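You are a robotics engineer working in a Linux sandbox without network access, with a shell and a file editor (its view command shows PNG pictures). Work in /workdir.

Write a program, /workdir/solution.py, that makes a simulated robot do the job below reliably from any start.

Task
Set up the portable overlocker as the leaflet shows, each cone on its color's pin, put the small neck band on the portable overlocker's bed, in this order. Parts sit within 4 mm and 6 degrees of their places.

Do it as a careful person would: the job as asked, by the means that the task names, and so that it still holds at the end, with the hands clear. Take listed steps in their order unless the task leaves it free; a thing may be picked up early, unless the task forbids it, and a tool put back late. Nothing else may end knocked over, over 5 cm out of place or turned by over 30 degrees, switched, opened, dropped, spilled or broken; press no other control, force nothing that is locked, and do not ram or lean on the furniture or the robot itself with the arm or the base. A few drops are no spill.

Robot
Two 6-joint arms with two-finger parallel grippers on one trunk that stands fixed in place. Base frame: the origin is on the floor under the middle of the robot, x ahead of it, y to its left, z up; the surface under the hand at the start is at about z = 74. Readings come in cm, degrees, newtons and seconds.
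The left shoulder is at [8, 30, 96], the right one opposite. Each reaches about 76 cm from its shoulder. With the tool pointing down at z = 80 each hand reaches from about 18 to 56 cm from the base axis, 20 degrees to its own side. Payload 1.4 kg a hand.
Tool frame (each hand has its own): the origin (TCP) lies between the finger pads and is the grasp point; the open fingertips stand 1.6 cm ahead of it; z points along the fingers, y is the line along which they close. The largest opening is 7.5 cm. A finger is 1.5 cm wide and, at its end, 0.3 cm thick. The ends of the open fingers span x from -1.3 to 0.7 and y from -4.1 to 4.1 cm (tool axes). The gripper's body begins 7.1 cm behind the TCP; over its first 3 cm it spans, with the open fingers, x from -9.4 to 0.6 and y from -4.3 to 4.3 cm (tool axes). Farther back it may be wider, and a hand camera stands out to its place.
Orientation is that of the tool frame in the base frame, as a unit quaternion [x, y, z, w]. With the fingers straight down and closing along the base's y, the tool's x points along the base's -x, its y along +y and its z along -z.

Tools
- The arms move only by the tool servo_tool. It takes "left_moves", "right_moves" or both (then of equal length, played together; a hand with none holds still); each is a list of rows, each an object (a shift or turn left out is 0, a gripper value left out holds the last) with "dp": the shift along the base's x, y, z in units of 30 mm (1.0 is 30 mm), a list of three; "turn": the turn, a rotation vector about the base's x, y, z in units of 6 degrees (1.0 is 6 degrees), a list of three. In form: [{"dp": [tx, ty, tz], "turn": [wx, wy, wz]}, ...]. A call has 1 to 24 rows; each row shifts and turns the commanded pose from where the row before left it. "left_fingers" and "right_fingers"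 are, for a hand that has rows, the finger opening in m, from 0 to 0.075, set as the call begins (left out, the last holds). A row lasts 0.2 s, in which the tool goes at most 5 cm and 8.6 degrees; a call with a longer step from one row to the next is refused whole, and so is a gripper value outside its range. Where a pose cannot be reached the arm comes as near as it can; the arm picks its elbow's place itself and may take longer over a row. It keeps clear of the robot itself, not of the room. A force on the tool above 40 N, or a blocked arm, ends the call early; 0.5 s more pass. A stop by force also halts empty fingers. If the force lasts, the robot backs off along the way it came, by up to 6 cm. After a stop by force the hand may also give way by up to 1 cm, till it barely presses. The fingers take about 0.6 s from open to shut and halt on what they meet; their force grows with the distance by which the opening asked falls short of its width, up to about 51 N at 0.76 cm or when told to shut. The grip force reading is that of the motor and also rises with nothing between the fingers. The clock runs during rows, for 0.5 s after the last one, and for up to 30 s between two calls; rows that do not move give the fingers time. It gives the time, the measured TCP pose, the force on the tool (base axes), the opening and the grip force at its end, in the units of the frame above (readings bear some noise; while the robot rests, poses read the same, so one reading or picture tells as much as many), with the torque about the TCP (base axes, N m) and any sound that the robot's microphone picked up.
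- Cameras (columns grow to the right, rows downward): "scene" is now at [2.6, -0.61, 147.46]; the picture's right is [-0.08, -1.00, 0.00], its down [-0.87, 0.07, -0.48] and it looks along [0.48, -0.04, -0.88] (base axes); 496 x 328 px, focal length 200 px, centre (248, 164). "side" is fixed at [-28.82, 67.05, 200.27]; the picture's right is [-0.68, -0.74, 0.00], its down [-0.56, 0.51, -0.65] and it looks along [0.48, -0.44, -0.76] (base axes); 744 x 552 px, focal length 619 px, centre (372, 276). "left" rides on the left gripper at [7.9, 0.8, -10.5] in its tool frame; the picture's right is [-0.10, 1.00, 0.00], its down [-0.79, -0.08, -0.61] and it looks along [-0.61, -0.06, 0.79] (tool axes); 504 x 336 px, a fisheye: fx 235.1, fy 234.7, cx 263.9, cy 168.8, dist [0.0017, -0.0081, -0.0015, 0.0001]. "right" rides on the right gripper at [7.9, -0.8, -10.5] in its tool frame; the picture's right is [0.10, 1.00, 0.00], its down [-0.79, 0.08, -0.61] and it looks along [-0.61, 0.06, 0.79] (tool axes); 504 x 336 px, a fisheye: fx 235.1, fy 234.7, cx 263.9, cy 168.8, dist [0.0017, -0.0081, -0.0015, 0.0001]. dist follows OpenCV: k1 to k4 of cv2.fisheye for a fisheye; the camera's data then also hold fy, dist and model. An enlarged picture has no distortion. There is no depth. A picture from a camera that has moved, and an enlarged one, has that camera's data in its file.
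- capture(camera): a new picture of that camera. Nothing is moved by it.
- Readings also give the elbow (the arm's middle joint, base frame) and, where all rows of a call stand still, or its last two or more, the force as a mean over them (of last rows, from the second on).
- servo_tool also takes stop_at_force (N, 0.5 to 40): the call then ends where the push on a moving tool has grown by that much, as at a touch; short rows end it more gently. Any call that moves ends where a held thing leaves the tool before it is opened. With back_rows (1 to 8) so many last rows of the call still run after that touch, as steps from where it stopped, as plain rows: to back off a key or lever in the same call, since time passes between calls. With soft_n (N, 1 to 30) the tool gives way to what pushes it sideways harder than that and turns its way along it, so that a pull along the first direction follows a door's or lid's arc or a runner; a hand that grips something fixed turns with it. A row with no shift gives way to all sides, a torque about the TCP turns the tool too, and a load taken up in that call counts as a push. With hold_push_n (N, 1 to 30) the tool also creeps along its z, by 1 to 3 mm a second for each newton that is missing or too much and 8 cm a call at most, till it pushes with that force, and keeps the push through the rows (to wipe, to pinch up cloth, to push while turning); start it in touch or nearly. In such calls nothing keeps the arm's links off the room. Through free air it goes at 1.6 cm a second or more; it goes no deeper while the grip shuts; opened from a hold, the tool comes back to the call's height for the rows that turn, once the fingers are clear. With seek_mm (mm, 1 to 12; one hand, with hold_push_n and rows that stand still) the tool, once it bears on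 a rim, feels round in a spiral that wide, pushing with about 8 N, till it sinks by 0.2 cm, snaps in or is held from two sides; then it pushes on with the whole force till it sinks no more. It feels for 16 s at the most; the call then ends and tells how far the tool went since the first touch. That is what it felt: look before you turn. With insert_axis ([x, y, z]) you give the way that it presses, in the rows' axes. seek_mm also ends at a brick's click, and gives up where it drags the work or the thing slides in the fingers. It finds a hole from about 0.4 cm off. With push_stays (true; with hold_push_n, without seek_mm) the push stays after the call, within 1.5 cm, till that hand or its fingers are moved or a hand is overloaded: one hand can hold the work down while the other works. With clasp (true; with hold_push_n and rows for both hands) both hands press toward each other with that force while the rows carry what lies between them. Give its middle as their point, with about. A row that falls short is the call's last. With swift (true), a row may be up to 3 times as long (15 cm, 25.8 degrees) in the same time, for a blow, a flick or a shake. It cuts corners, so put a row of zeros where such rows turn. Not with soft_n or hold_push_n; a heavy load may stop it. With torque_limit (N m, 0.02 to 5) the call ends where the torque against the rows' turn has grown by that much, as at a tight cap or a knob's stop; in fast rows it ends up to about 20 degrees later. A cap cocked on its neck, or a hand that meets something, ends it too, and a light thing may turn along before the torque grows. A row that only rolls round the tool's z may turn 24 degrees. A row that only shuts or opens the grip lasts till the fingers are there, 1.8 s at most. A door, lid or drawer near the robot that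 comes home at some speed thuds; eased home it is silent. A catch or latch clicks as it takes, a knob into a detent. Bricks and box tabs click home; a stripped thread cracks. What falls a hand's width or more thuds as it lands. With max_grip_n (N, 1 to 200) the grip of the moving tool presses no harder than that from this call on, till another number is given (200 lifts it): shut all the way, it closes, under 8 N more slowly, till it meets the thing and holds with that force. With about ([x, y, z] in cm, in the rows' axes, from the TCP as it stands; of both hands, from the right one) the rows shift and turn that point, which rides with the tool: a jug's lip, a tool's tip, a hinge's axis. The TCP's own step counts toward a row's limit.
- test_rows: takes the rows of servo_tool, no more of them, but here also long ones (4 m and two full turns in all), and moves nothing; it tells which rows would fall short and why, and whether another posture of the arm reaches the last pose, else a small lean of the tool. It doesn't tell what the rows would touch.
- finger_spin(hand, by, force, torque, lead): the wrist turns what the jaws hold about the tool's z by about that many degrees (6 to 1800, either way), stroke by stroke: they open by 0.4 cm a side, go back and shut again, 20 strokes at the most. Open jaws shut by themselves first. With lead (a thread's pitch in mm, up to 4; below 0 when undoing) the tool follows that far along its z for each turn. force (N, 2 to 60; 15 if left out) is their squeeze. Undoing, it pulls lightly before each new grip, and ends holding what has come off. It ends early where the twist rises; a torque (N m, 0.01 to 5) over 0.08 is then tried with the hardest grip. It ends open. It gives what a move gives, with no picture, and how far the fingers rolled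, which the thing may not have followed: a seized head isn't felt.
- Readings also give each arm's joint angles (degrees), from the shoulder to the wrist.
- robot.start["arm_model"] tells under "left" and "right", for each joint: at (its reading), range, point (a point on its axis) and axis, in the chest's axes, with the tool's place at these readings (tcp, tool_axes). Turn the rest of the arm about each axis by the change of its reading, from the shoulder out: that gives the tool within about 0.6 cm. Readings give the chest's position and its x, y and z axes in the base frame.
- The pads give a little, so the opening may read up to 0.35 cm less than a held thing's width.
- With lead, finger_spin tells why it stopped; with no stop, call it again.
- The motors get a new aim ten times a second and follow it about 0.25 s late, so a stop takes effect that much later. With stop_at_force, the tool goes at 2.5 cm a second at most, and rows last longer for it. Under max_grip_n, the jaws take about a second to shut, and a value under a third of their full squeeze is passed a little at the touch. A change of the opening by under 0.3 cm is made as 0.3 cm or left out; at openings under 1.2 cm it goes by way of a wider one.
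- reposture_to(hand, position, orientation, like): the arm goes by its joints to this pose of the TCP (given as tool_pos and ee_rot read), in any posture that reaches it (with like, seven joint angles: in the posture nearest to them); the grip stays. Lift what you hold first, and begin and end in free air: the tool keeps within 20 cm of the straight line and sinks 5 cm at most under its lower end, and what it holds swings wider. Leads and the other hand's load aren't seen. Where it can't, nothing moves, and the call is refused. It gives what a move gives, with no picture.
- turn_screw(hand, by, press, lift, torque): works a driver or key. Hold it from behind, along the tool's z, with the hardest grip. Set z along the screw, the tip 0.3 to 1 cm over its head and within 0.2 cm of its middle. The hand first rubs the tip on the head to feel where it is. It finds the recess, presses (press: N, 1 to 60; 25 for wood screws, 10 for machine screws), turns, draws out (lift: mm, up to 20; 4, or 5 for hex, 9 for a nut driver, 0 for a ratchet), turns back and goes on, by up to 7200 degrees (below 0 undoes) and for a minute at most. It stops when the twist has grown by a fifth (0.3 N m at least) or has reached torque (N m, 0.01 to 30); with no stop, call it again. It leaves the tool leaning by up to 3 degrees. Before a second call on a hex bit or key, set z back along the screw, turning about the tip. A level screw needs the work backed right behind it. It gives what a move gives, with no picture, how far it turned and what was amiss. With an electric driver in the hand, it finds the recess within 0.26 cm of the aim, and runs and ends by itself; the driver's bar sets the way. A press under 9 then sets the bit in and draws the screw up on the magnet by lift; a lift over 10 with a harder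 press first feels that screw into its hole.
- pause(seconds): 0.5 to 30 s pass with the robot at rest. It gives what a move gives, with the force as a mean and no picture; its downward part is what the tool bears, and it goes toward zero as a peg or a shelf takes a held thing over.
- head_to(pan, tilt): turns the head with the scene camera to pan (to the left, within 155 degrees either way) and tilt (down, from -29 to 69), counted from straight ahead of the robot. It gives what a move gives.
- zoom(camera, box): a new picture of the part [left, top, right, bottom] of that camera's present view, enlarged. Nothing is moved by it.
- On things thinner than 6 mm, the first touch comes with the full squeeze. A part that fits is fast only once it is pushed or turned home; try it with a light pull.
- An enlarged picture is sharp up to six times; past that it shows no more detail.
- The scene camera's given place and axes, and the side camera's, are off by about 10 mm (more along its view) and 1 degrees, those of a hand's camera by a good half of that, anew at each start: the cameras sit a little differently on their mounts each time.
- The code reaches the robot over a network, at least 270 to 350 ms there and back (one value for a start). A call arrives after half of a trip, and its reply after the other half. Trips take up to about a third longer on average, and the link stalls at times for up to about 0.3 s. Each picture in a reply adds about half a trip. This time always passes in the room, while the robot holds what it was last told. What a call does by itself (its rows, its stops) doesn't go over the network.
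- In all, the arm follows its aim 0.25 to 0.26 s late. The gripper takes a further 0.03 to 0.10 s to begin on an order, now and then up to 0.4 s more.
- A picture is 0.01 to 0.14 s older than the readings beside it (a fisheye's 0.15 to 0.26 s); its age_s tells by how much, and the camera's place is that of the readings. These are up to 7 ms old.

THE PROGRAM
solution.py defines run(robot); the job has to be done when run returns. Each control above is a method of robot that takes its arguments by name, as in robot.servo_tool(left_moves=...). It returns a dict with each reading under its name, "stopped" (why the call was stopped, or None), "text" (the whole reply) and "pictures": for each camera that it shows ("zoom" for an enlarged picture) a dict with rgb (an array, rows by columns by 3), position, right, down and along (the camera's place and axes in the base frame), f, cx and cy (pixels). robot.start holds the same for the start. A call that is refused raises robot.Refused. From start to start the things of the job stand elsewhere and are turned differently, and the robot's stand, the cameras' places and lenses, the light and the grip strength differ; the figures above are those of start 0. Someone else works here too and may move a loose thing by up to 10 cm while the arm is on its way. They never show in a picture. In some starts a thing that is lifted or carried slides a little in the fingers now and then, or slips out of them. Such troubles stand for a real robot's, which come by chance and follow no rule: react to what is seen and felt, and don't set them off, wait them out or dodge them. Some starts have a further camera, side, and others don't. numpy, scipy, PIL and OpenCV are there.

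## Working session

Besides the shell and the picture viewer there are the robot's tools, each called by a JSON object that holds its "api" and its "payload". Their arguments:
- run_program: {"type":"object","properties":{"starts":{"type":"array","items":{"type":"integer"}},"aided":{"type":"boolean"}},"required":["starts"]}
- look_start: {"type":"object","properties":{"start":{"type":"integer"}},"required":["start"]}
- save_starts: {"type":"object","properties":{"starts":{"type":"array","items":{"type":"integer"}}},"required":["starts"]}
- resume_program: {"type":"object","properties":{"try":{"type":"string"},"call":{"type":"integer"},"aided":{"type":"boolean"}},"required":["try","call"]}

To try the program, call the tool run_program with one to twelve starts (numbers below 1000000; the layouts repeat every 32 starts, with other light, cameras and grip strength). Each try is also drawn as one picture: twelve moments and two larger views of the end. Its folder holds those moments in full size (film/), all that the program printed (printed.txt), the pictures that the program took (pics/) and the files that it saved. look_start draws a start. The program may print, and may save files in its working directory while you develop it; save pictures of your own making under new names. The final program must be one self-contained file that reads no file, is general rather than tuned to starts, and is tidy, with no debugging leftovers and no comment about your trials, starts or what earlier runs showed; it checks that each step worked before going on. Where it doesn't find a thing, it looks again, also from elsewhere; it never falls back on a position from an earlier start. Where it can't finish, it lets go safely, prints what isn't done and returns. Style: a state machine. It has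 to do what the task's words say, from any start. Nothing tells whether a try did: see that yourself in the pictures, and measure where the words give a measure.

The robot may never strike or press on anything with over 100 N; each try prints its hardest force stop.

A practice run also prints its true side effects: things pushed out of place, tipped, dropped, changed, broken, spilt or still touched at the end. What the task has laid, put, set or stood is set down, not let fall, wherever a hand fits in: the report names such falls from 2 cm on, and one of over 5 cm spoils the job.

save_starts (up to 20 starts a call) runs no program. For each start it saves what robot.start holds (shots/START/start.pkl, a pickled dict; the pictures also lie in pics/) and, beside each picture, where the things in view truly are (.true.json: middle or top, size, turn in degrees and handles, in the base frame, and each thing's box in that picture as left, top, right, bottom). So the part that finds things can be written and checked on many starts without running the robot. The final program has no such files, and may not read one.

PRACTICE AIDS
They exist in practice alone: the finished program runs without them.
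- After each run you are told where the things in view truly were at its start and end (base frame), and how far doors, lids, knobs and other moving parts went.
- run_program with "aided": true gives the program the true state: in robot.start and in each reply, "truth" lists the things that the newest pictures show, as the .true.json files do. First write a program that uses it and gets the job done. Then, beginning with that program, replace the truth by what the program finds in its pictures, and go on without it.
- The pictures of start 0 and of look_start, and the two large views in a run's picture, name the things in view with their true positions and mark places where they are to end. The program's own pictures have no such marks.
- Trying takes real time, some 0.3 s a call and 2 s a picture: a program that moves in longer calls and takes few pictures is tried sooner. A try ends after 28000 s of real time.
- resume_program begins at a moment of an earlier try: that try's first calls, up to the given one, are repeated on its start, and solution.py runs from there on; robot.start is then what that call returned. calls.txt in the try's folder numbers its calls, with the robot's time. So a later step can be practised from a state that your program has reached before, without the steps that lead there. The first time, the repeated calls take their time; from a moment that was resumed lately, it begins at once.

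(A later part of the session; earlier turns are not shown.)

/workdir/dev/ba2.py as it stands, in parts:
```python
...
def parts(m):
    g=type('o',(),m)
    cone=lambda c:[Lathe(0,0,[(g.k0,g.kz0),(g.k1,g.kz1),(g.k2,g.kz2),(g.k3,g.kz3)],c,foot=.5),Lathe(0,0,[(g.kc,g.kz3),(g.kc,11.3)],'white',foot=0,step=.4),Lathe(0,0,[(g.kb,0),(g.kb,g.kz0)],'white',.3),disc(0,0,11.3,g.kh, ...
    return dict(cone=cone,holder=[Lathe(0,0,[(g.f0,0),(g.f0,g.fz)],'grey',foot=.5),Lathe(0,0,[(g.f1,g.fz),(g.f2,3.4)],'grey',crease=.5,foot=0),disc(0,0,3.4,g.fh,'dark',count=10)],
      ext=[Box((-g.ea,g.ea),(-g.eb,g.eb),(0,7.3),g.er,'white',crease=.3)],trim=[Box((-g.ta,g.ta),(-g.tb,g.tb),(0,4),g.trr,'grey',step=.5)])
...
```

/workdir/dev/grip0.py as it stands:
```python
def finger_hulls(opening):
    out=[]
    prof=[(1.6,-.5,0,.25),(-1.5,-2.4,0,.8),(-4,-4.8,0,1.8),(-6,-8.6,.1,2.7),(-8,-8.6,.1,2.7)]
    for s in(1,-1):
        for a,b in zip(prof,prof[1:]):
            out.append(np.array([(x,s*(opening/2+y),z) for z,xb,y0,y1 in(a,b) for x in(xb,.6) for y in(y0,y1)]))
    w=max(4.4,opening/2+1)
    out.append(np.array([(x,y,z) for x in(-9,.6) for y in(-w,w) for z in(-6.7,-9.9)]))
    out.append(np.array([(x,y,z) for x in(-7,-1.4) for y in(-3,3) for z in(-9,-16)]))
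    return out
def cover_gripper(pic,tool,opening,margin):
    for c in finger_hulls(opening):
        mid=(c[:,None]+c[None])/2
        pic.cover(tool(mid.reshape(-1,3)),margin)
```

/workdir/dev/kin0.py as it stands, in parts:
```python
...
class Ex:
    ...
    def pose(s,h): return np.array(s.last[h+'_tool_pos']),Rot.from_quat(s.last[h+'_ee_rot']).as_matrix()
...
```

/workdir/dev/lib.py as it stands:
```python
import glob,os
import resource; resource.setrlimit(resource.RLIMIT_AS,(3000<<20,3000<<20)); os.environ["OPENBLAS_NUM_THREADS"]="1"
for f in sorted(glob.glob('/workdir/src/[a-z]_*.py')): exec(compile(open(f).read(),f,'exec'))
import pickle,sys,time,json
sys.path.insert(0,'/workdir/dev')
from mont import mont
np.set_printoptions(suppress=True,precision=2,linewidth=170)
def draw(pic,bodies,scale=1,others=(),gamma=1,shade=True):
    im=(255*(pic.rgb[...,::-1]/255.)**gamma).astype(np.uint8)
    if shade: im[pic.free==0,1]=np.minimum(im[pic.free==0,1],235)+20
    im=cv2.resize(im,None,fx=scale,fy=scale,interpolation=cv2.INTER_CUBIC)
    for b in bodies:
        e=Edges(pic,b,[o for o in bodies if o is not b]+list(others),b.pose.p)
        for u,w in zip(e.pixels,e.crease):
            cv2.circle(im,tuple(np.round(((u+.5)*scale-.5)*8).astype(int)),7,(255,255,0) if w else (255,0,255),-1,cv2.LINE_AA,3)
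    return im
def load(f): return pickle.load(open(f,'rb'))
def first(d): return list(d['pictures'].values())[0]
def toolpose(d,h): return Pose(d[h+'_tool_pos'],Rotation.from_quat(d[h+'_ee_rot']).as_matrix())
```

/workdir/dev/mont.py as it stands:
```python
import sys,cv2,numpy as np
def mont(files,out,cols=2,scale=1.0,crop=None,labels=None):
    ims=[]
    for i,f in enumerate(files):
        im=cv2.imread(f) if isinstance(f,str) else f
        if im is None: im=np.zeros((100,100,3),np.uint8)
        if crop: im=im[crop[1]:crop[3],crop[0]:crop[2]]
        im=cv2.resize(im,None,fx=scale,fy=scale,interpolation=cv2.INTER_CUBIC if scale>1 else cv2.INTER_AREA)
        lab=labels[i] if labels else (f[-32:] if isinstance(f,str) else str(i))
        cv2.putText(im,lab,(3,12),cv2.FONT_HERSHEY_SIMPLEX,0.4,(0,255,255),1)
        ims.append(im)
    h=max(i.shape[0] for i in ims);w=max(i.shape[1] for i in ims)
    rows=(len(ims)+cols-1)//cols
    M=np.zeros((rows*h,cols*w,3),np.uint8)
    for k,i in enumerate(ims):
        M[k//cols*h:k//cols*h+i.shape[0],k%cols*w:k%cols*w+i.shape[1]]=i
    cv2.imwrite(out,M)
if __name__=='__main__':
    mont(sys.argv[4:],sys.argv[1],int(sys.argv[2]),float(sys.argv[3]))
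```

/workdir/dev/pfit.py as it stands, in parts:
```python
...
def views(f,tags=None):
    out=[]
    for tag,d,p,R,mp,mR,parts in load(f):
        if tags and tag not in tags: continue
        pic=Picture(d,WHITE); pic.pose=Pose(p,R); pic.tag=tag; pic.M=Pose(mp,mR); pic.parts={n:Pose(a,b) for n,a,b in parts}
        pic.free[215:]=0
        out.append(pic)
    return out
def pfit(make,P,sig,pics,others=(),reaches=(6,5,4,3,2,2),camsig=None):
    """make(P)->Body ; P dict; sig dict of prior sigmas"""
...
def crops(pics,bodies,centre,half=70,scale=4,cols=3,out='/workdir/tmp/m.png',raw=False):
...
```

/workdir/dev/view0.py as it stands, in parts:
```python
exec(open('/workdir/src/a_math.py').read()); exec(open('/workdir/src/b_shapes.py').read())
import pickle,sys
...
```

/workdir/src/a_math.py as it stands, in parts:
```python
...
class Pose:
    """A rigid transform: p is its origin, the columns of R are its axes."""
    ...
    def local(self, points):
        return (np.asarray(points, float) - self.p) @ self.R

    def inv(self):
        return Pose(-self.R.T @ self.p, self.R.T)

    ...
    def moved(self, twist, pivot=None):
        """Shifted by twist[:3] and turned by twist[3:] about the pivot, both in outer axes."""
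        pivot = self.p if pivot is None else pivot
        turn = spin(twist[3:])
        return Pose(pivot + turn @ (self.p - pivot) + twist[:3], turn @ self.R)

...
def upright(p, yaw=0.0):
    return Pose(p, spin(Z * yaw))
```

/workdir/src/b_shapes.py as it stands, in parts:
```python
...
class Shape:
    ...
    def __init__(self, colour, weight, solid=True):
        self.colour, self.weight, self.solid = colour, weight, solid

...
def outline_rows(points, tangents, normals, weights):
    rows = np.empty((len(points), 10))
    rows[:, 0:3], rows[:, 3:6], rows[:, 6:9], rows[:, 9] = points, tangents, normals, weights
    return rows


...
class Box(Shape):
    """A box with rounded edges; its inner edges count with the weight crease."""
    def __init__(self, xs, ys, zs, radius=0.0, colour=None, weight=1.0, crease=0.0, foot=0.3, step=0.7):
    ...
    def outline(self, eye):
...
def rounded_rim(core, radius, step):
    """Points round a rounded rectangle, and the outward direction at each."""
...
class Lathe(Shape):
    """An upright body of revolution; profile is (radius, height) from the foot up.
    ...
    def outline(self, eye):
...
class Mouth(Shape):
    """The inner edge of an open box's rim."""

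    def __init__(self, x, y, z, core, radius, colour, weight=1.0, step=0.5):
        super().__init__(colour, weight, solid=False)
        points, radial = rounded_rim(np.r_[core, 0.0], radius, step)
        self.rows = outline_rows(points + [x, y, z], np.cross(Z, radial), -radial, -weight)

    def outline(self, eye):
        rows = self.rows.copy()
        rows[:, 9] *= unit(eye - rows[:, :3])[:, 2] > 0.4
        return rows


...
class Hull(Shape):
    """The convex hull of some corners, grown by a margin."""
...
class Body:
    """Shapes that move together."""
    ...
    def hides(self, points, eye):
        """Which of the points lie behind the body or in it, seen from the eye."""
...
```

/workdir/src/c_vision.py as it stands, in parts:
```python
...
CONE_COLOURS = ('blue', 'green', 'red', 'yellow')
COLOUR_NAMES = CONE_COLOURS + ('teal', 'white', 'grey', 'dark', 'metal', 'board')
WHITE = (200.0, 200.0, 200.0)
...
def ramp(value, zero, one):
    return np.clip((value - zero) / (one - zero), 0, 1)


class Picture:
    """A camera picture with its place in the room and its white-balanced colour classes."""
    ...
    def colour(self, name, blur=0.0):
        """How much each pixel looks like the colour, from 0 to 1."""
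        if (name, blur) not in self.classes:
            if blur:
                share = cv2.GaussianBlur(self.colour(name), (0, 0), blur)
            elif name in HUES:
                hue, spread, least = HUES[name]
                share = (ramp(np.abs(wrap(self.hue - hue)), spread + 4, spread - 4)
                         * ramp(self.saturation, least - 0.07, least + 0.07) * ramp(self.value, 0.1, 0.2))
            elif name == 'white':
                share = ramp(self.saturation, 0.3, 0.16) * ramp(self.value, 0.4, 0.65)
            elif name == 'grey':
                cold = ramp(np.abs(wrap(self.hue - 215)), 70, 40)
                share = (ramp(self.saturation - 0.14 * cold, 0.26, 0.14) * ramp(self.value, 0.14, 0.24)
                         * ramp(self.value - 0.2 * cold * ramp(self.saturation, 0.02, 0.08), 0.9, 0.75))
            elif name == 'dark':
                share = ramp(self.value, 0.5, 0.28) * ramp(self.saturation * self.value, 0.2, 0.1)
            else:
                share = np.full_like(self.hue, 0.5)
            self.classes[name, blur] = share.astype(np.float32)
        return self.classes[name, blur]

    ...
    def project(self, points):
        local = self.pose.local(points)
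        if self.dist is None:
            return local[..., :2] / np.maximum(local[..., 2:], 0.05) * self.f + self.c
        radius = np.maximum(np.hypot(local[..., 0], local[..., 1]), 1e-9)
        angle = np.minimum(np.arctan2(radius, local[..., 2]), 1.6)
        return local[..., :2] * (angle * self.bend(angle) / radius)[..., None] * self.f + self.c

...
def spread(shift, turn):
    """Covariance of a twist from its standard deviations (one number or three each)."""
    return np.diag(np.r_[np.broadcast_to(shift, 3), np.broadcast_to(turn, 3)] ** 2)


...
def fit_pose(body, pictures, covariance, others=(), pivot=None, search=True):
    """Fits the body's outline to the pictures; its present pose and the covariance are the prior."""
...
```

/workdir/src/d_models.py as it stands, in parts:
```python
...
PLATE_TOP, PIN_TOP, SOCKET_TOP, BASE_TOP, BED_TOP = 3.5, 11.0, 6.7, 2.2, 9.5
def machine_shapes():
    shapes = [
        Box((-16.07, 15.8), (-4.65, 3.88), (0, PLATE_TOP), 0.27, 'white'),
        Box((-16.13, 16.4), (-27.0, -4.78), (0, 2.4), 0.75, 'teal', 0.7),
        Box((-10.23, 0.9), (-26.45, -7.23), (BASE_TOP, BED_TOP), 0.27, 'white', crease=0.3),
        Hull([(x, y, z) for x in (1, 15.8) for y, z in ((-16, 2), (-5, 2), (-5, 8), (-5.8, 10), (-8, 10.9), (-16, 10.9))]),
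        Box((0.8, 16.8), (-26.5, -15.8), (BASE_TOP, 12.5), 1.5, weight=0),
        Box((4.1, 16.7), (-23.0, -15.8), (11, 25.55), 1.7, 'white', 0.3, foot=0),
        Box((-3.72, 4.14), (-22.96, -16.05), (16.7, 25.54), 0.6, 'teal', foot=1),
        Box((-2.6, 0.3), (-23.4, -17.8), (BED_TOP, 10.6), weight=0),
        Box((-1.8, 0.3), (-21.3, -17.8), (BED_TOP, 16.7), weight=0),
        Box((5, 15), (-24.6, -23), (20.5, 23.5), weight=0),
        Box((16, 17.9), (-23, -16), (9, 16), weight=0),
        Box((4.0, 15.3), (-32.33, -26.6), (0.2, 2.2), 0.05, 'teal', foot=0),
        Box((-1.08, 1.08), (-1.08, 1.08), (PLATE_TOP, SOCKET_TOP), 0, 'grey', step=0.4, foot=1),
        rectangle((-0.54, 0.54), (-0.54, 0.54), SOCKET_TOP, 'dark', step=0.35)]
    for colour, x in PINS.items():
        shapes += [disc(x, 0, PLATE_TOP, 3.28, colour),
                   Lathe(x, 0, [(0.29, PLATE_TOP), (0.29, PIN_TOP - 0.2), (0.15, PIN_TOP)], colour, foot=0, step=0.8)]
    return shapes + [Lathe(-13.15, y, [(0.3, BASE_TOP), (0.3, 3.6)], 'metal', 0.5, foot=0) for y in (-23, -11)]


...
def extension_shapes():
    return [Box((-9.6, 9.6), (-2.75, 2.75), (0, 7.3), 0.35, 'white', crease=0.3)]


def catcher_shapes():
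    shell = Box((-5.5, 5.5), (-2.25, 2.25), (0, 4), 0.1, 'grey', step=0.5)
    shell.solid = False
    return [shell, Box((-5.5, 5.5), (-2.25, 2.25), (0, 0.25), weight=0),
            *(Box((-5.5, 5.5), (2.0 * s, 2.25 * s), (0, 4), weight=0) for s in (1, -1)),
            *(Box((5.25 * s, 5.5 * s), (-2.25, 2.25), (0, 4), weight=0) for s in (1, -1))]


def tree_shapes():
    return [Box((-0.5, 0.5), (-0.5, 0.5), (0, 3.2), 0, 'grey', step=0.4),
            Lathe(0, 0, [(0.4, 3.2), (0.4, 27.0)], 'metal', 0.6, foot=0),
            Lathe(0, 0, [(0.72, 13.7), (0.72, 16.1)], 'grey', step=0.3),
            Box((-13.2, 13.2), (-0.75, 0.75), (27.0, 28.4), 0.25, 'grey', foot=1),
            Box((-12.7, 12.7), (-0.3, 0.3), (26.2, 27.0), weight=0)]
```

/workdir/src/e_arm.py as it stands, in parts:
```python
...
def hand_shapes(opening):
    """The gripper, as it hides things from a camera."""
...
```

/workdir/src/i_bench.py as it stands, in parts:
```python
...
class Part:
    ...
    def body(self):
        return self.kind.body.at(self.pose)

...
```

View /workdir/tmp/m.png

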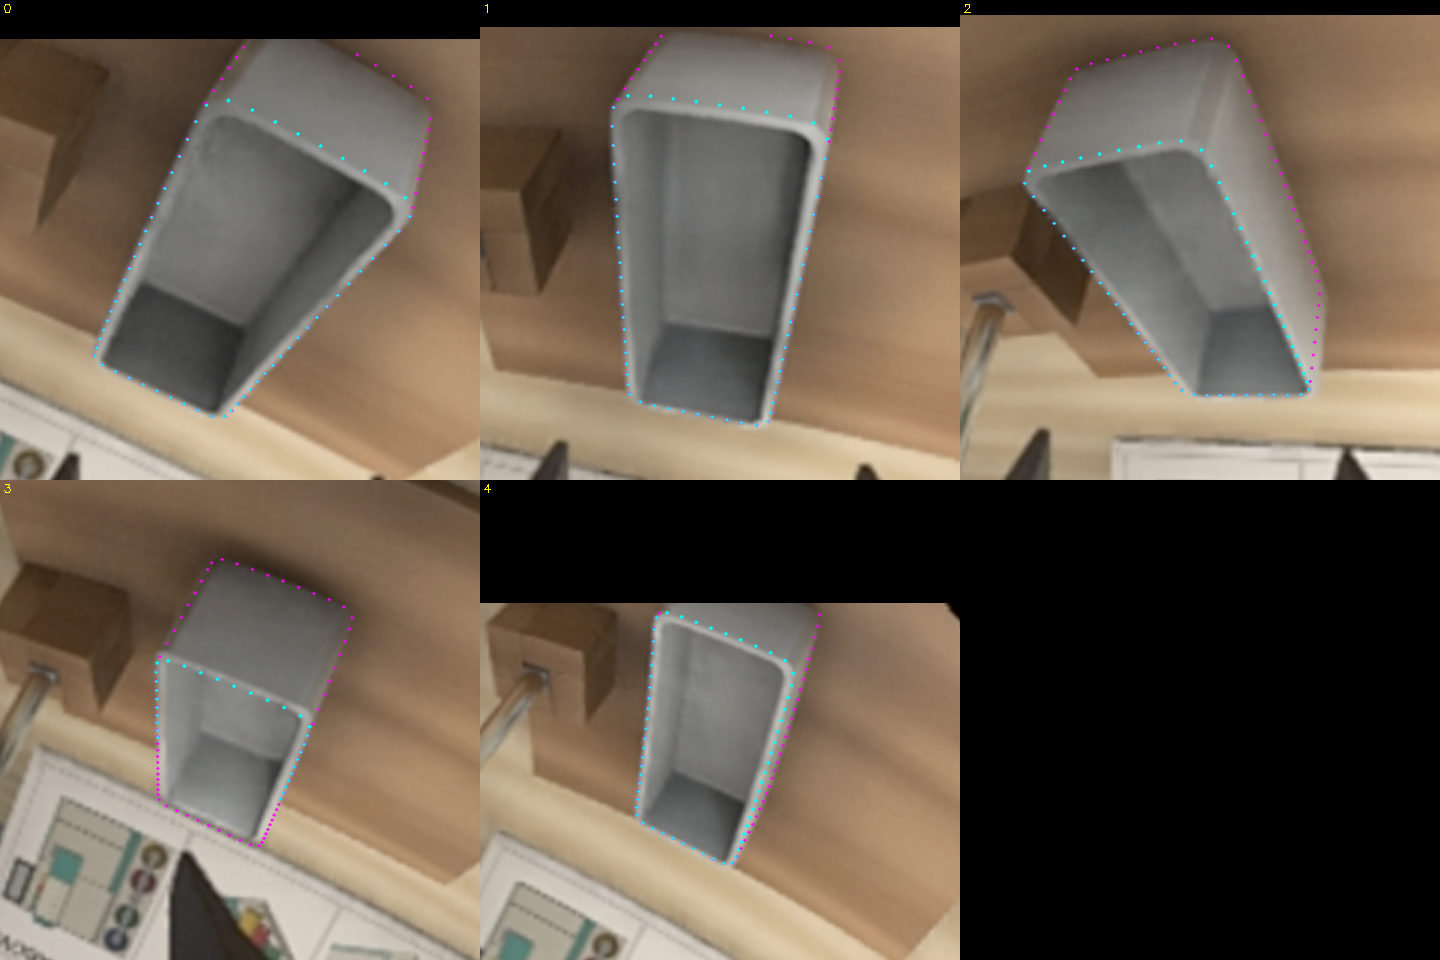

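```bash
cd /workdir; python - <<'E'
s=open('src/b_shapes.py').read()
s=s.replace('''    def __init__(self, x, y, z, core, radius, colour, weight=1.0, step=0.5):
        super().__init__(colour, weight, solid=False)
        points, radial = rounded_rim(np.r_[core, 0.0], radius, step)
        self.rows = outline_rows(points + [x, y, z], np.cross(Z, radial), -radial, -weight)
''','''    def __init__(self, x, y, z, core, radius, weight=1.0, step=0.5):
        super().__init__('lit', weight, solid=False)
        points, radial = rounded_rim(np.r_[core, 0.0], radius, step)
        self.rows = outline_rows(points + [x, y, z], np.cross(Z, radial), -radial, weight)
''').replace('''"""The inner edge of an open box's rim."""''','''"""The inner edge of an open box's rim, which is brighter than the hollow."""''')
open('src/b_shapes.py','w').write(s)
s=open('src/c_vision.py').read()
s=s.replace("'metal', 'board')","'metal', 'board', 'lit')")
s=s.replace('''            else:
                share = np.full_like(self.hue, 0.5)''','''            elif name == 'lit':
                share = ramp(self.value / cv2.GaussianBlur(self.value, (0, 0), 3), 0.98, 1.07)
            else:
                share = np.full_like(self.hue, 0.5)''')
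open('src/c_vision.py','w').write(s)
E
cat > tmp/t.py <<'E'
exec(open('/workdir/dev/pfit.py').read())
V=views('runs/006_start0/views.pkl',('tray','cat','tree'))
M=V[0].M; c=V[0].parts['trim catcher']
def mk(P):
    L=Lathe(0,0,[(P['r']-P['t'],0),(P['r'],P['h'])],'grey',crease=.0,foot=.4,core=(P['a']-P['r'],P['b']-P['r'])); L.solid=False
    return Body([L,Box((0,.1),(0,.1),(0,.1),weight=0),Mouth(0,0,P['h']+.01,(P['a']-P['r'],P['b']-P['r']),P['r']-P['w'],.7)],c)
P=dict(r=.6,t=0.,h=4,a=5.5,b=2.25,w=.2)
for p in V[3:8]:
    f=fit_pose(mk(P),[p],spread(.4,.5)); p.pose=c@f.pose.inv()@p.pose
P=pfit(mk,P,dict(r=.3,t=.2,h=.1,a=.1,b=.03,w=.1),V[3:8],camsig=[.3]*3+[.4]*3,reaches=(4,3,3,2,2))
crops(V[3:8],[mk(P)],c((0,0,2)),half=80,scale=3)
crops(V[0:5],[Body(machine_shapes(),M)],M((9,-29,2)),half=110,scale=2,out='tmp/m1.png')
E
python tmp/t.py
```

```text
r=0.56±0.07 t=0.02±0.04 h=4.01±0.08 a=5.49±0.04 b=2.26±0.02 w=0.26±0.01 | agree 0.593719623658359
[[ 0.05  0.01  0.02  0.03  0.05 -0.1 ]
 [ 0.06  0.01 -0.02  0.02 -0.06 -0.04]
 [ 0.1  -0.09 -0.06  0.05 -0.03  0.04]
 [-0.21  0.02  0.07 -0.07  0.18 -0.08]
 [ 0.08 -0.04 -0.05  0.07 -0.06 -0.03]]
```

View /workdir/tmp/m.png

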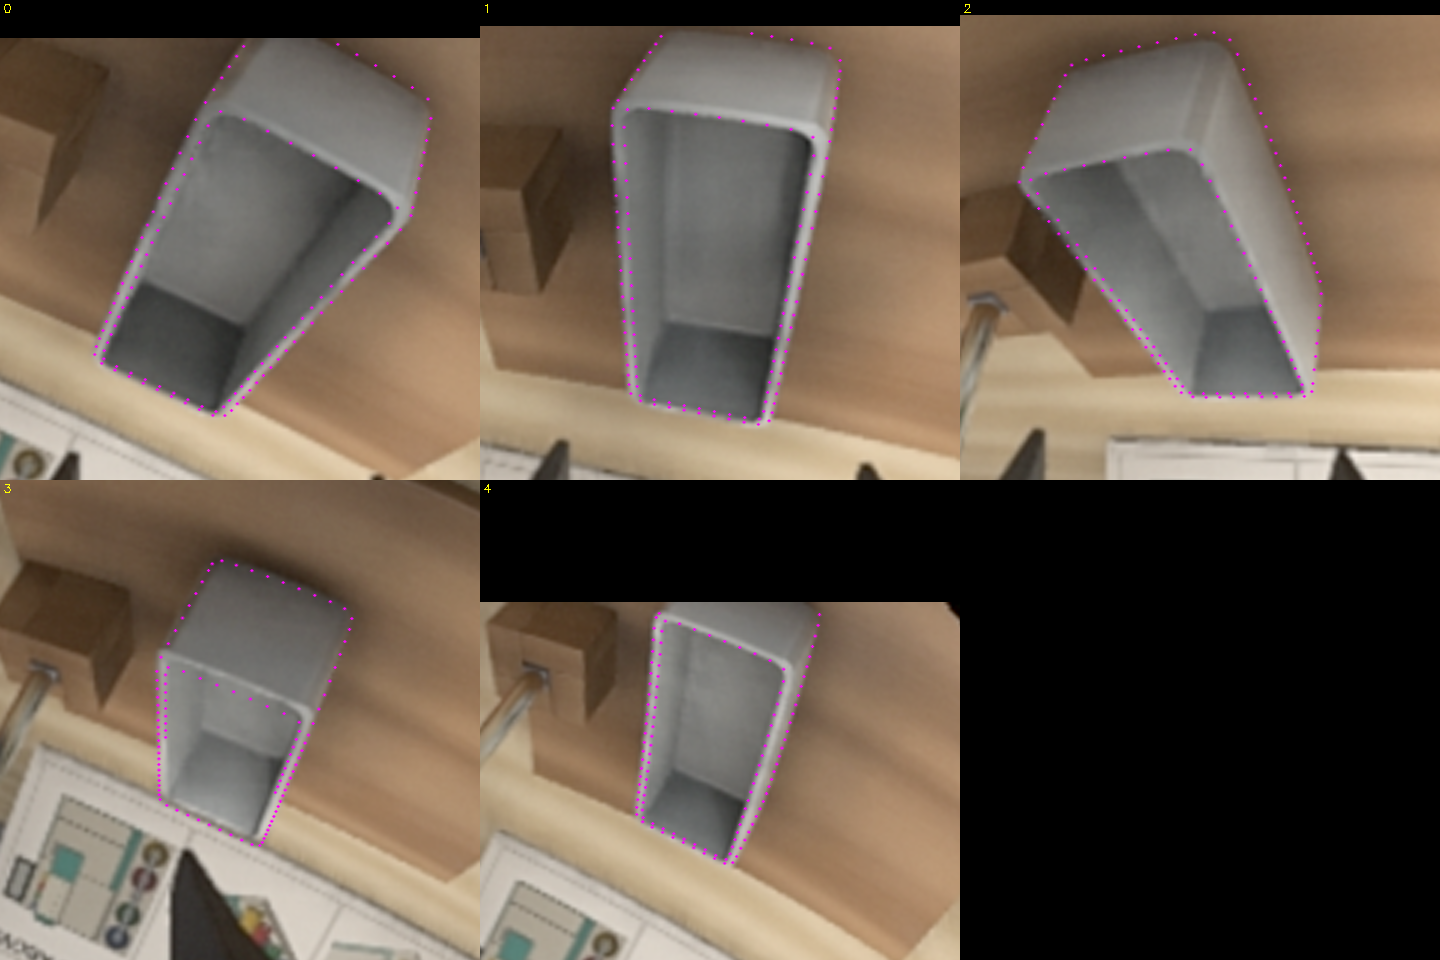

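View /workdir/tmp/m1.png

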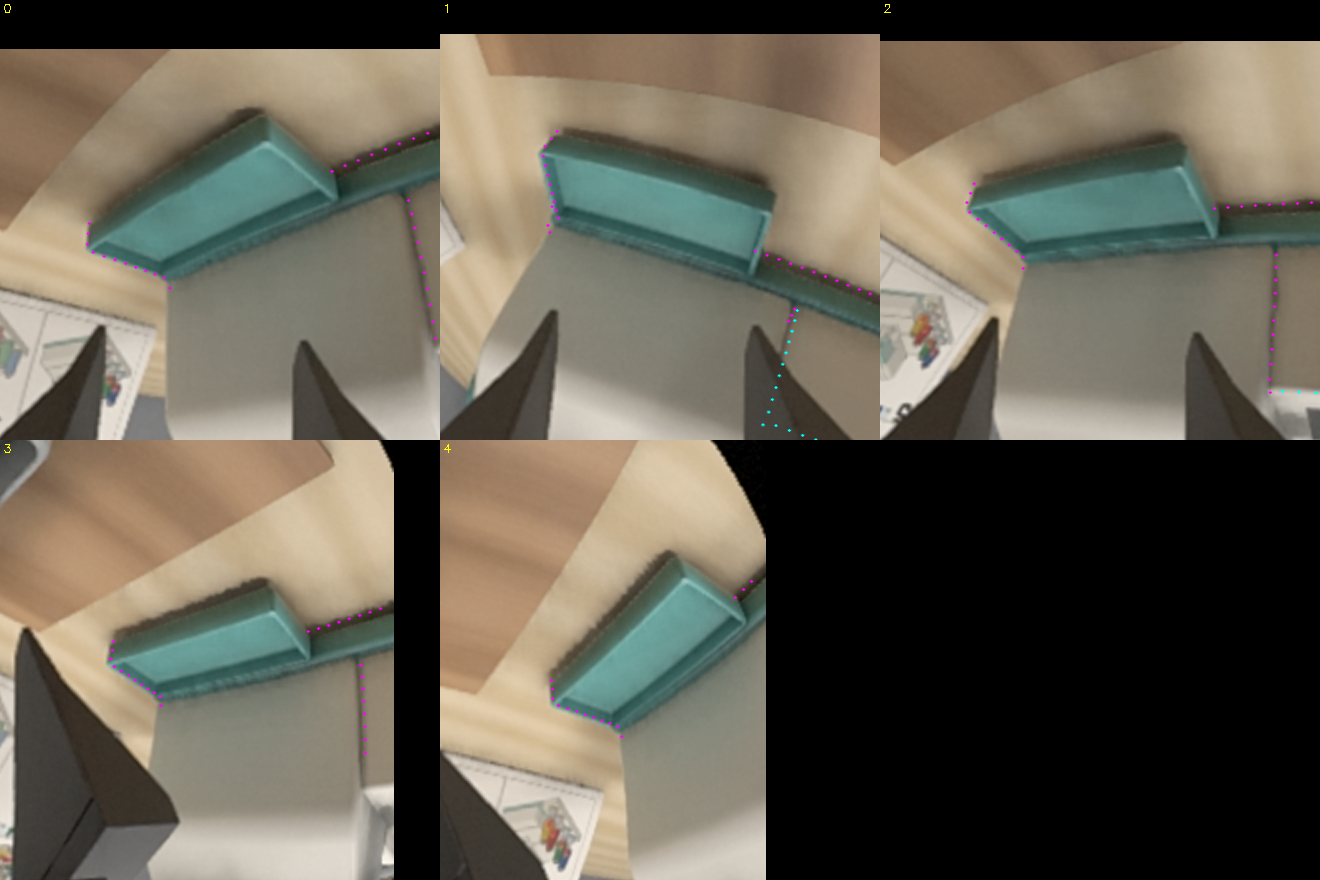

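```bash
cd /workdir; sed -n 1,60p dev/ba2.py | cut -c1-260; python - <<'E'
exec(open('dev/lib.py').read())
V=load('tmp/V.pkl'); print(len(V), [type(x) for x in V[0]], V[0][0] if not isinstance(V[0],dict) else V[0].keys())
E
```

```text
exec(open('/workdir/dev/lib.py').read()); exec(open('/workdir/dev/grip0.py').read())
src=open('/workdir/dev/mach0.py').read(); exec(src[src.index('M0='):src.index('L=pickle')])
M=dict(M0); M.update(cz=86.5,cy0=-12.3,by0=-12.6,mx1=59.3,ax1=59.3,cx1=59.3,tx1=59.3,hx1=46.8,ax0=46.8,yx0=47)
M.update(k0=2.6,kz0=.5,k1=2.85,kz1=1.,k2=1.95,kz2=9.7,k3=1.7,kz3=10.2,kc=1.2,kh=.85,kb=2.4,f0=2.35,fz=.3,f1=1.8,f2=1.35,fh=.4,ea=2.75,eb=9.6,er=.3,ta=5.5,tb=2.25,trr=.4,tw=.25)
if os.path.exists('tmp/M.pkl'): M.update(load('tmp/M.pkl'))
def mv(sh,k):
    return sh
def parts(m):
    g=type('o',(),m)
    cone=lambda c:[Lathe(0,0,[(g.k0,g.kz0),(g.k1,g.kz1),(g.k2,g.kz2),(g.k3,g.kz3)],c,foot=.5),Lathe(0,0,[(g.kc,g.kz3),(g.kc,11.3)],'white',foot=0,step=.4),Lathe(0,0,[(g.kb,0),(g.kb,g.kz0)],'white',.3),disc(0,0,11.3,g.kh,'dark',count=14)]
    return dict(cone=cone,holder=[Lathe(0,0,[(g.f0,0),(g.f0,g.fz)],'grey',foot=.5),Lathe(0,0,[(g.f1,g.fz),(g.f2,3.4)],'grey',crease=.5,foot=0),disc(0,0,3.4,g.fh,'dark',count=10)],
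      ext=[Box((-g.ea,g.ea),(-g.eb,g.eb),(0,7.3),g.er,'white',crease=.3)],trim=[Box((-g.ta,g.ta),(-g.tb,g.tb),(0,4),g.trr,'grey',step=.5)])
def bodies(m,things):
    P=parts(m); out=[machine(m)]
    for k,c,p,yaw in things: out.append(Body(k,P[k](c) if k=='cone' else P[k],upright(p,yaw)))
    return out
def things_of(st):
    L=load(f'runs/005_start{st}/log.pkl'); bed=[t for t in L[0]['truth'] if 'top' in t][0]['top']; off=np.array([bed[0]-31.7,bed[1]+3.3,0])
    out=[];seen=set(); pic=Picture([first(d) for d in L if d['tag']=='scene_cones'][0],[200]*3)
    for t in L[0]['truth']:
        k={'thread cone':'cone','cone holder':'holder','bed extension':'ext','trim catcher':'trim'}.get(t['name'])
        if not k or t['tilt']>1: continue
        c=None
        if k=='cone':
            u=pic.project(np.array([t['centre']]))+np.array([[a,b] for a in range(-25,26,5) for b in range(-25,26,5)]); c=max(CONE_COLOURS,key=lambda n:Picture.sample(pic.colour(n),u).sum())
        out.append((k,c,np.array(t['centre'][:2]+[t['foot_top_z'][0]])-off,t['yaw']))
    extra=[(dict(first(d)),off) for d in L if d['tag'] in('scene_ext','scene_hold','scene_cones')]
    return out,extra
if __name__=='__main__':
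    V=load('tmp/V.pkl'); TH={}; EX={}
    for st in(0,3,8,9,10,13): TH[st],EX[st]=things_of(st)
    for v in V:
        if v[1]=='scene' and len(v[3])==4:
            for d,off in EX[v[0]]:
                d['position']=d['position']-off; v[3].append((d,v[3][0][1],v[3][0][2],None))
    keys=list(M); Mi=dict(M)
    for reach in eval(sys.argv[1]):
        base={st:bodies(M,TH[st]) for st in TH}; H=np.eye(len(keys))/.5**2; gvec=np.array([Mi[k]-M[k] for k in keys])/.5**2; keep=[]; tot=[]
        pert={st:[bodies({**M,k:M[k]+1e-4},TH[st]) for k in keys] for st in (0,)}[0]
        pb={}
        for j,k in enumerate(keys):
            P2=parts({**M,k:M[k]+1e-4}); pb[j]=(pert[j][0],P2)
        nm=len(M0)
        for vi,v in enumerate(V):
            if v[1]!='scene' and vi%2: keep.append(None); continue
            A=[];B=[];r=[];w=[]
            for d,pp,pR,free in v[3]:
                p=Picture(d,[200]*3); p.pose=Pose(pp,pR)
                if free is not None: p.free=free
                for bi,b in enumerate(base[v[0]]):
                    e=Edges(p,b,[o for o in base[v[0]] if o is not b],np.array([40,0,78.]))
                    if not len(e): continue
                    off,cl=e.measure(reach*(1.6 if v[1]=='scene' else 1)); J=np.zeros((len(e),len(keys)))
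                    for j in (range(nm) if bi==0 else range(nm,len(keys))):
                        if bi==0: b2=pb[j][0]
                        else: k,c,_,_=TH[v[0]][bi-1]; b2=Body(k,pb[j][1][k](c) if k=='cone' else pb[j][1][k],b.pose)
                        if bi and keys[j][0]!={'cone':'k','holder':'f','ext':'e','trim':'t'}[k]: continue
                        rows=b2.outline(p.pose.p)[0]
                        if len(rows)<=e.index.max(): continue
                        dd=rows[e.index,:3]-e.points
174 [<class 'int'>, <class 'str'>, <class 'NoneType'>, <class 'list'>] 0
```

```bash
cd /workdir; cat >> dev/pfit.py <<'E'
def oldviews(pred):
    out=[]
    for v in load('/workdir/tmp/V.pkl'):
        for d,pp,pR,free in v[3][:4]:
            if not pred(v,pp): continue
            p=Picture(d,WHITE); p.pose=upright((42.7,13.7,74)).inv()@Pose(pp,pR); p.tag=f'{v[0]}{v[1]}'
            if free is not None: p.free=free
            out.append(p)
    return out
def wire(pic,body,scale=2,gamma=.7):
    im=draw(pic,[],scale,gamma=gamma,shade=False)
    for s in body.solids:
        sh=s
        if isinstance(s,Hull): 
            c=s.pieces[0]; h=ConvexHull(c); E=set()
            for i,sm in enumerate(h.simplices):
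                for k,n in enumerate(h.neighbors[i]):
                    if abs(h.equations[i,:3]@h.equations[n,:3])<.999: E.add(tuple(sorted(np.delete(sm,k))))
            pts=np.vstack([c[a]+np.outer(np.linspace(0,1,20),c[b]-c[a]) for a,b in E]); col=(0,255,255)
        else:
            w=s.weight; s.weight=1; r=s.outline(body.pose.local(pic.pose.p)); s.weight=w; pts=r[r[:,9]>0,:3]+.04*r[r[:,9]>0,6:9]; col=(255,0,255) if w else (0,255,255)
        pts=body.pose(pts); pts=pts[~body.hides(pts,pic.pose.p)] if len(pts) else pts
        for u in (pic.project(pts) if len(pts) else []): cv2.circle(im,tuple(np.round(((u+.5)*scale-.5)*8).astype(int)),8,col,-1,cv2.LINE_AA,3)
    return im
E
cat > tmp/t.py <<'E'
exec(open('/workdir/dev/pfit.py').read())
V=oldviews(lambda v,p:v[1]!='scene' and p[1]<-14 and v[0] in(0,3,8))
for i,p in enumerate(V): print(i,p.tag,p.pose.p)
B=Body(machine_shapes())
sel=np.argsort([p.pose.p[1]-p.pose.p[0]*.5 for p in V])[:8:2]
mont([wire(V[i],B)[:450,60:960] for i in sel],'tmp/m.png',2,.9)
E
python tmp/t.py
```

```text
0 0right [-26.33 -29.28  30.34]
1 0right [-20.52 -45.73  30.11]
2 0right [-23.88 -33.05  28.21]
3 0right [-22.34 -39.27  28.61]
4 0right [-13.45 -36.88  28.43]
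5 0right [-23.04 -49.88  31.94]
6 0right [-18.48 -42.26  31.04]
7 0right [-14.12 -53.16  23.8 ]
8 0right [-19.6  -43.68  29.22]
9 0right [-23.1  -32.66  27.03]
10 0right [-21.86 -39.16  23.42]
11 0right [-16.4  -29.09  31.33]
12 3right [-26.73 -38.52  21.06]
13 3right [-20.26 -44.3   29.35]
14 3right [-26.04 -30.39  25.69]
15 3right [-30.13 -42.48  26.86]
16 3right [-23.81 -30.79  27.25]
17 3right [-25.41 -30.01  28.82]
18 3right [-22.98 -38.79  27.7 ]
19 3right [-29.6  -43.11  26.86]
20 3right [-14.67 -35.76  26.99]
21 3right [-22.87 -49.37  30.62]
22 3right [-19.81 -41.64  30.13]
23 3right [-14.76 -52.26  23.38]
24 3right [-21.13 -42.78  28.37]
25 8right [-25.53 -28.39  29.96]
26 8right [-26.92 -38.49  21.96]
27 8right [-20.22 -44.48  29.98]
28 8right [-26.24 -30.    25.89]
29 8right [-29.98 -42.55  27.74]
30 8right [-24.21 -30.63  27.72]
31 8right [-25.85 -29.43  29.48]
32 8right [-23.48 -37.88  27.95]
33 8right [-29.52 -43.24  27.08]
34 8right [-15.08 -35.53  27.84]
35 8right [-23.05 -49.42  30.86]
36 8right [-20.53 -41.01  30.28]
37 8right [-15.04 -51.84  24.05]
```

View /workdir/tmp/m.png

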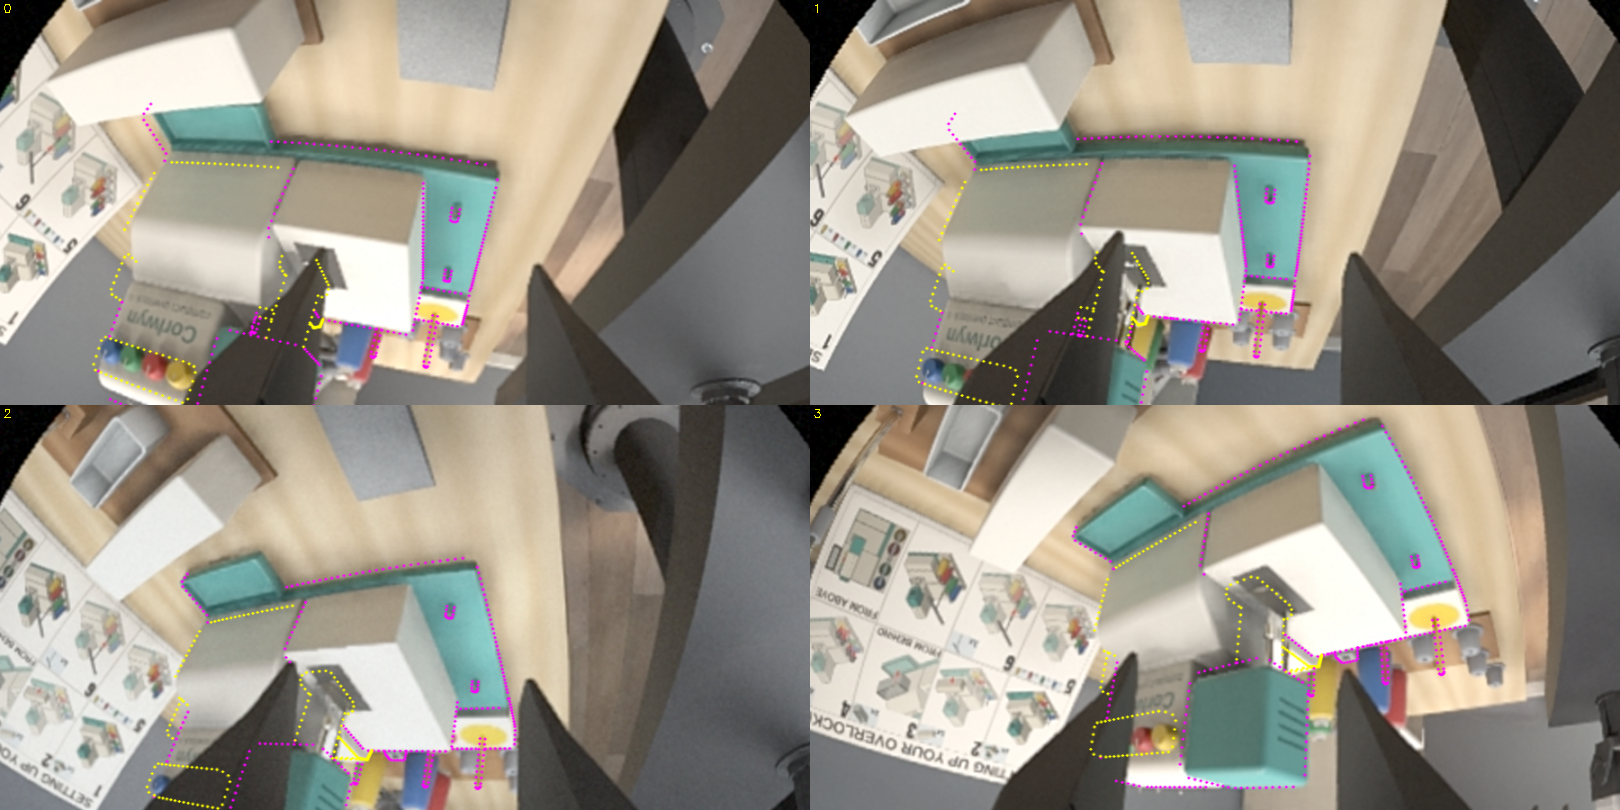

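```bash
cd /workdir; cat > tmp/t.py <<'E'
exec(open('/workdir/dev/pfit.py').read())
V=oldviews(lambda v,p:v[1]!='scene' and p[1]<-14 and v[0] in(0,3,8))[::3]+oldviews(lambda v,p:v[1]=='scene' and v[0] in(0,3,8,9))[::2]
W=views('runs/006_start0/views.pkl',('tray','cat'))[:5]
for p in W:
    p.pose=p.M.inv()@p.pose
    p.blockers=[Body(hand_shapes(6.3),p.pose@Pose((7.9,-.8,-10.5),np.array([[.1,1,0],[-.79,.08,-.61],[-.61,.06,.79]]).T).inv())]
def mk(P):
    g=type('o',(),P); S=machine_shapes()
    S[1]=Box((g.bx0,g.bx1),(g.by0,-4.78),(g.bz0,g.bz1),g.br,'teal',.7,foot=.7)
    S[4]=Box((g.lx0,g.lx1),(g.ly0,-15.8),(BASE_TOP,9.5),.3,'white',.6,foot=0)
    S[11]=Box((g.x0,g.x1),(g.y0,-26.6),(g.z0,g.z1),0.05,'teal',foot=1,step=.5)
    S.append(Hull([(x,y,z) for x in(1,16.3) for y,z in((-26.4,9),(-25.5,11.5),(-23,12.6),(-16,12.6),(-16,9))]))
    S.append(Mouth((g.x0+g.x1)/2,(g.y0+g.y1)/2,g.z1+.01,((g.x1-g.x0)/2-g.w-.02,(g.y1-g.y0)/2-g.w-.02),.02,.5))
    return Body(S)
P=dict(bx0=-16.13,bx1=16.4,by0=-27,bz0=.5,bz1=2.3,br=.6,lx0=.9,lx1=16.2,ly0=-26.5,x0=3.9,x1=15.4,y0=-32.3,y1=-26.8,z0=.7,z1=2.1,w=.2)
ext=Body(extension_shapes(),upright((51-42.7,-26.2-13.7,.8),94))
P=pfit(mk,P,{k:.4 for k in P},V+W,[ext],camsig=[.2]*3+[.3]*3,reaches=(4,4,3,3,2,2))
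crops(W+V[-3:]+V[1:5],[mk(P)],(9,-29,2),half=90,scale=2,cols=4)
E
timeout 500 python tmp/t.py | head -1
```

```text
bx0=-16.04±0.04 bx1=16.39±0.39 by0=-26.92±0.04 bz0=0.61±0.13 bz1=2.52±0.18 br=0.17±0.20 lx0=1.12±0.23 lx1=15.58±0.10 ly0=-26.80±0.03 x0=3.86±0.06 x1=15.33±0.08 y0=-32.18±0.04 y1=-26.80±0.40 z0=0.97±0.08 z1=2.23±0.07 w=0.03±0.04 | agree 0.4623079123901379
```

View /workdir/tmp/m.png

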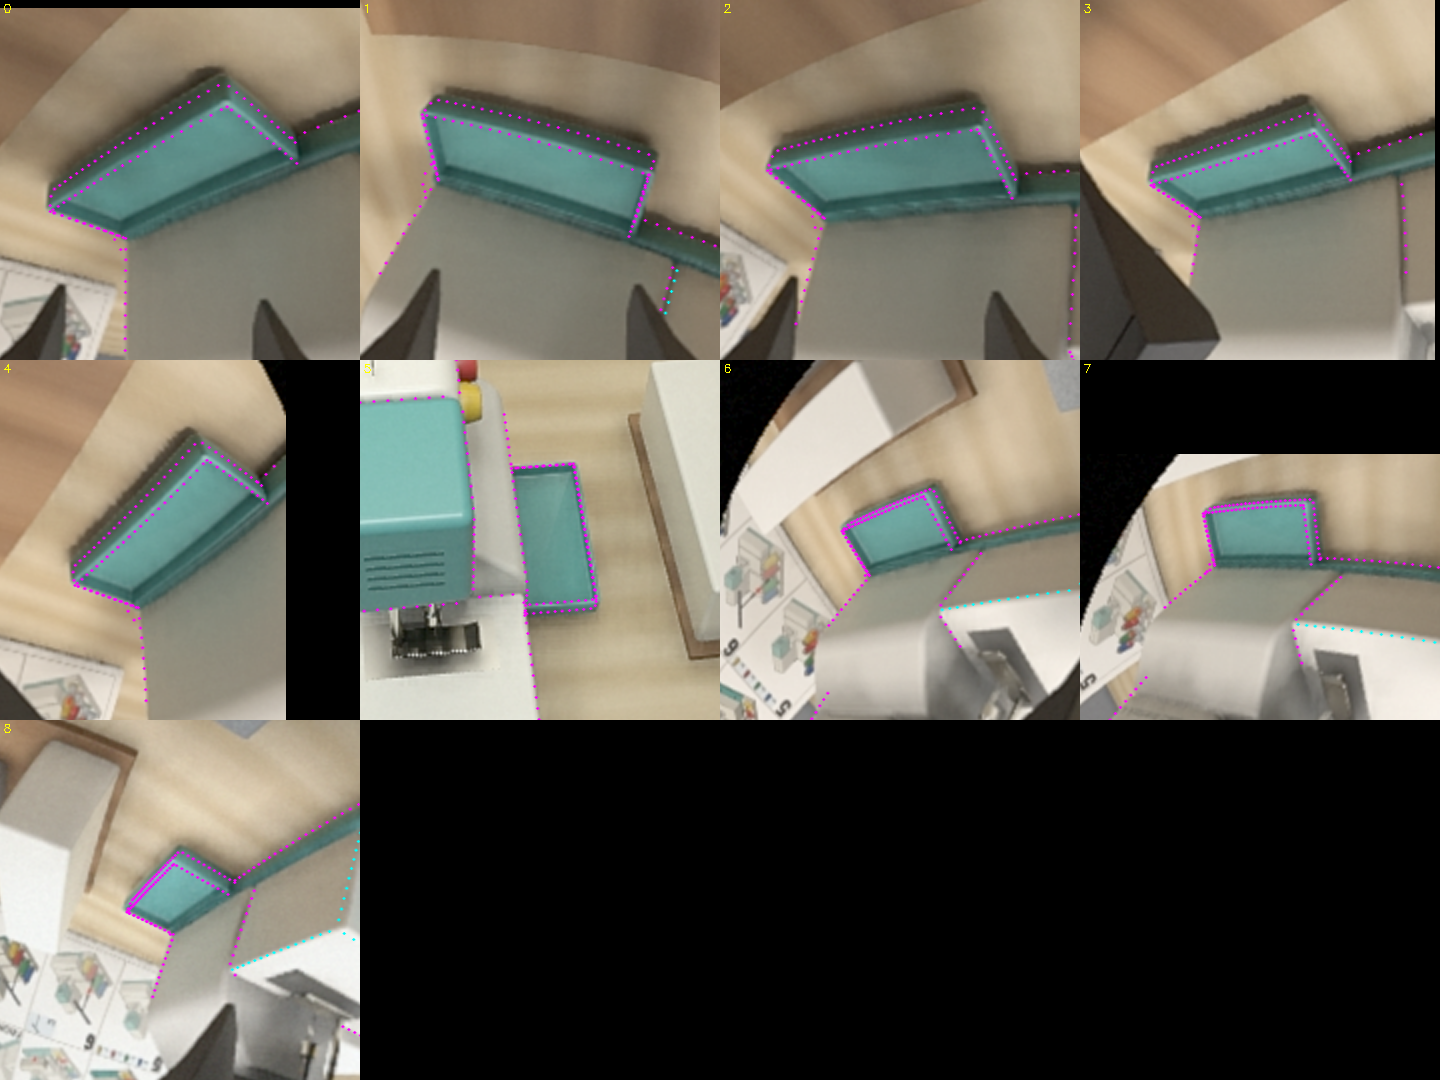

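```bash
cd /workdir; python - <<'E'
s=open('src/d_models.py').read()
s=s.replace("Box((-16.13, 16.4), (-27.0, -4.78), (0, 2.4), 0.75, 'teal', 0.7),","Box((-16.08, 16.0), (-26.95, -4.78), (0.4, 2.4), 0.45, 'teal', 0.7, foot=0.5),")
s=s.replace("        Box((0.8, 16.8), (-26.5, -15.8), (BASE_TOP, 12.5), 1.5, weight=0),\n","        Box((1.1, 15.7), (-26.6, -15.8), (BASE_TOP, BED_TOP), 0.3, 'white', 0.5, foot=0),\n        Hull([(x, y, z) for x in (1, 16) for y, z in ((-26.6, 9), (-26, 11.2), (-24, 12.6), (-16, 12.6), (-16, 9))]),\n")
s=s.replace("Box((4.0, 15.3), (-32.33, -26.6), (0.2, 2.2), 0.05, 'teal', foot=0),","Box((3.82, 15.38), (-32.25, -26.6), (0.6, 2.2), 0.05, 'teal', foot=0.4, step=0.5),\n        Mouth(9.6, -29.55, 2.21, (5.68, 2.6), 0.02, 0.4),")
a=s.index('def catcher_shapes'); b=s.index('def tree_shapes')
s=s[:a]+'''def catcher_shapes():
    shell = Lathe(0, 0, [(0.56, 0), (0.56, 4)], 'grey', foot=0.5, core=(4.94, 1.69))
    shell.solid = False
    return [shell, Mouth(0, 0, 4.01, (4.94, 1.69), 0.31, 0.7), Box((-5.3, 5.3), (-2.1, 2.1), (0, 0.25), weight=0),
            *(Box((-5.2, 5.2), (2.0 * s, 2.25 * s), (0, 4), weight=0) for s in (1, -1)),
            *(Box((5.25 * s, 5.5 * s), (-1.95, 1.95), (0, 4), weight=0) for s in (1, -1))]


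'''+s[b:]
open('src/d_models.py','w').write(s)
E
cat > tmp/t.py <<'E'
exec(open('/workdir/dev/pfit.py').read())
V=views('runs/006_start0/views.pkl',('cat','tree'))
T=V[0].parts['thread tree']; c=V[0].parts['trim catcher']
for p in V:
    p.free[:]=Picture(load('runs/006_start0/views.pkl')[0][1],WHITE).free
    p.blockers=[Body(hand_shapes(6.3),p.pose@Pose((7.9,-.8,-10.5),np.array([[.1,1,0],[-.79,.08,-.61],[-.61,.06,.79]]).T).inv())]
    f=fit_pose(Body(catcher_shapes(),c),[p],spread(.3,.3)); p.pose=c@f.pose.inv()@p.pose
def mk(P):
    g=type('o',(),P)
    return Body([Lathe(0,0,[(g.r1,3.2),(g.r1,g.c0)],'metal',.6,foot=0),Lathe(0,0,[(g.r2,g.c1),(g.r2,g.b0)],'metal',.6,foot=0),Lathe(0,0,[(g.rc,g.c0),(g.rc,g.c1)],'grey',step=.3),
      Box((-g.bl,g.bl),(-g.bw,g.bw),(g.b0,g.b1),g.br,'grey',foot=1,crease=.3),Box((-g.k,g.k),(-g.k,g.k),(0,g.kz),0,'board',.5,step=.4)],T.moved(np.array([g.x,g.y,0,g.rx,g.ry,g.rz])))
P=dict(r1=.4,r2=.3,c0=13.7,c1=16.1,rc=.72,bl=13.2,bw=.6,b0=27.3,b1=28.4,br=.2,k=1.6,kz=3.2,x=0,y=0,rx=0,ry=0,rz=0)
S={k:.3 for k in P}; S.update(rx=1,ry=1,rz=1.5,bl=.05,b1=.05,kz=.05)
P=pfit(mk,P,S,V,camsig=[.1]*3+[.2]*3,reaches=(8,6,4,3,2,2))
mont([draw(p,[mk(P)],3,gamma=.55,shade=False)[y:y+750,x:x+750] for p,x,y in((V[0],100,0),(V[3],100,100),(V[4],100,0),(V[5],350,0))],'tmp/m.png',2,.85)
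E
timeout 500 python tmp/t.py | head -1
```

```text
r1=0.48±0.02 r2=0.07±0.02 c0=13.88±0.05 c1=16.12±0.07 rc=0.74±0.02 bl=13.20±0.05 bw=0.67±0.06 b0=27.45±0.06 b1=28.44±0.04 br=-0.01±0.12 k=1.98±0.02 kz=3.21±0.05 x=0.06±0.08 y=-0.33±0.07 rx=-1.45±0.15 ry=-0.00±0.19 rz=0.35±0.32 | agree 0.20579880034883707
```

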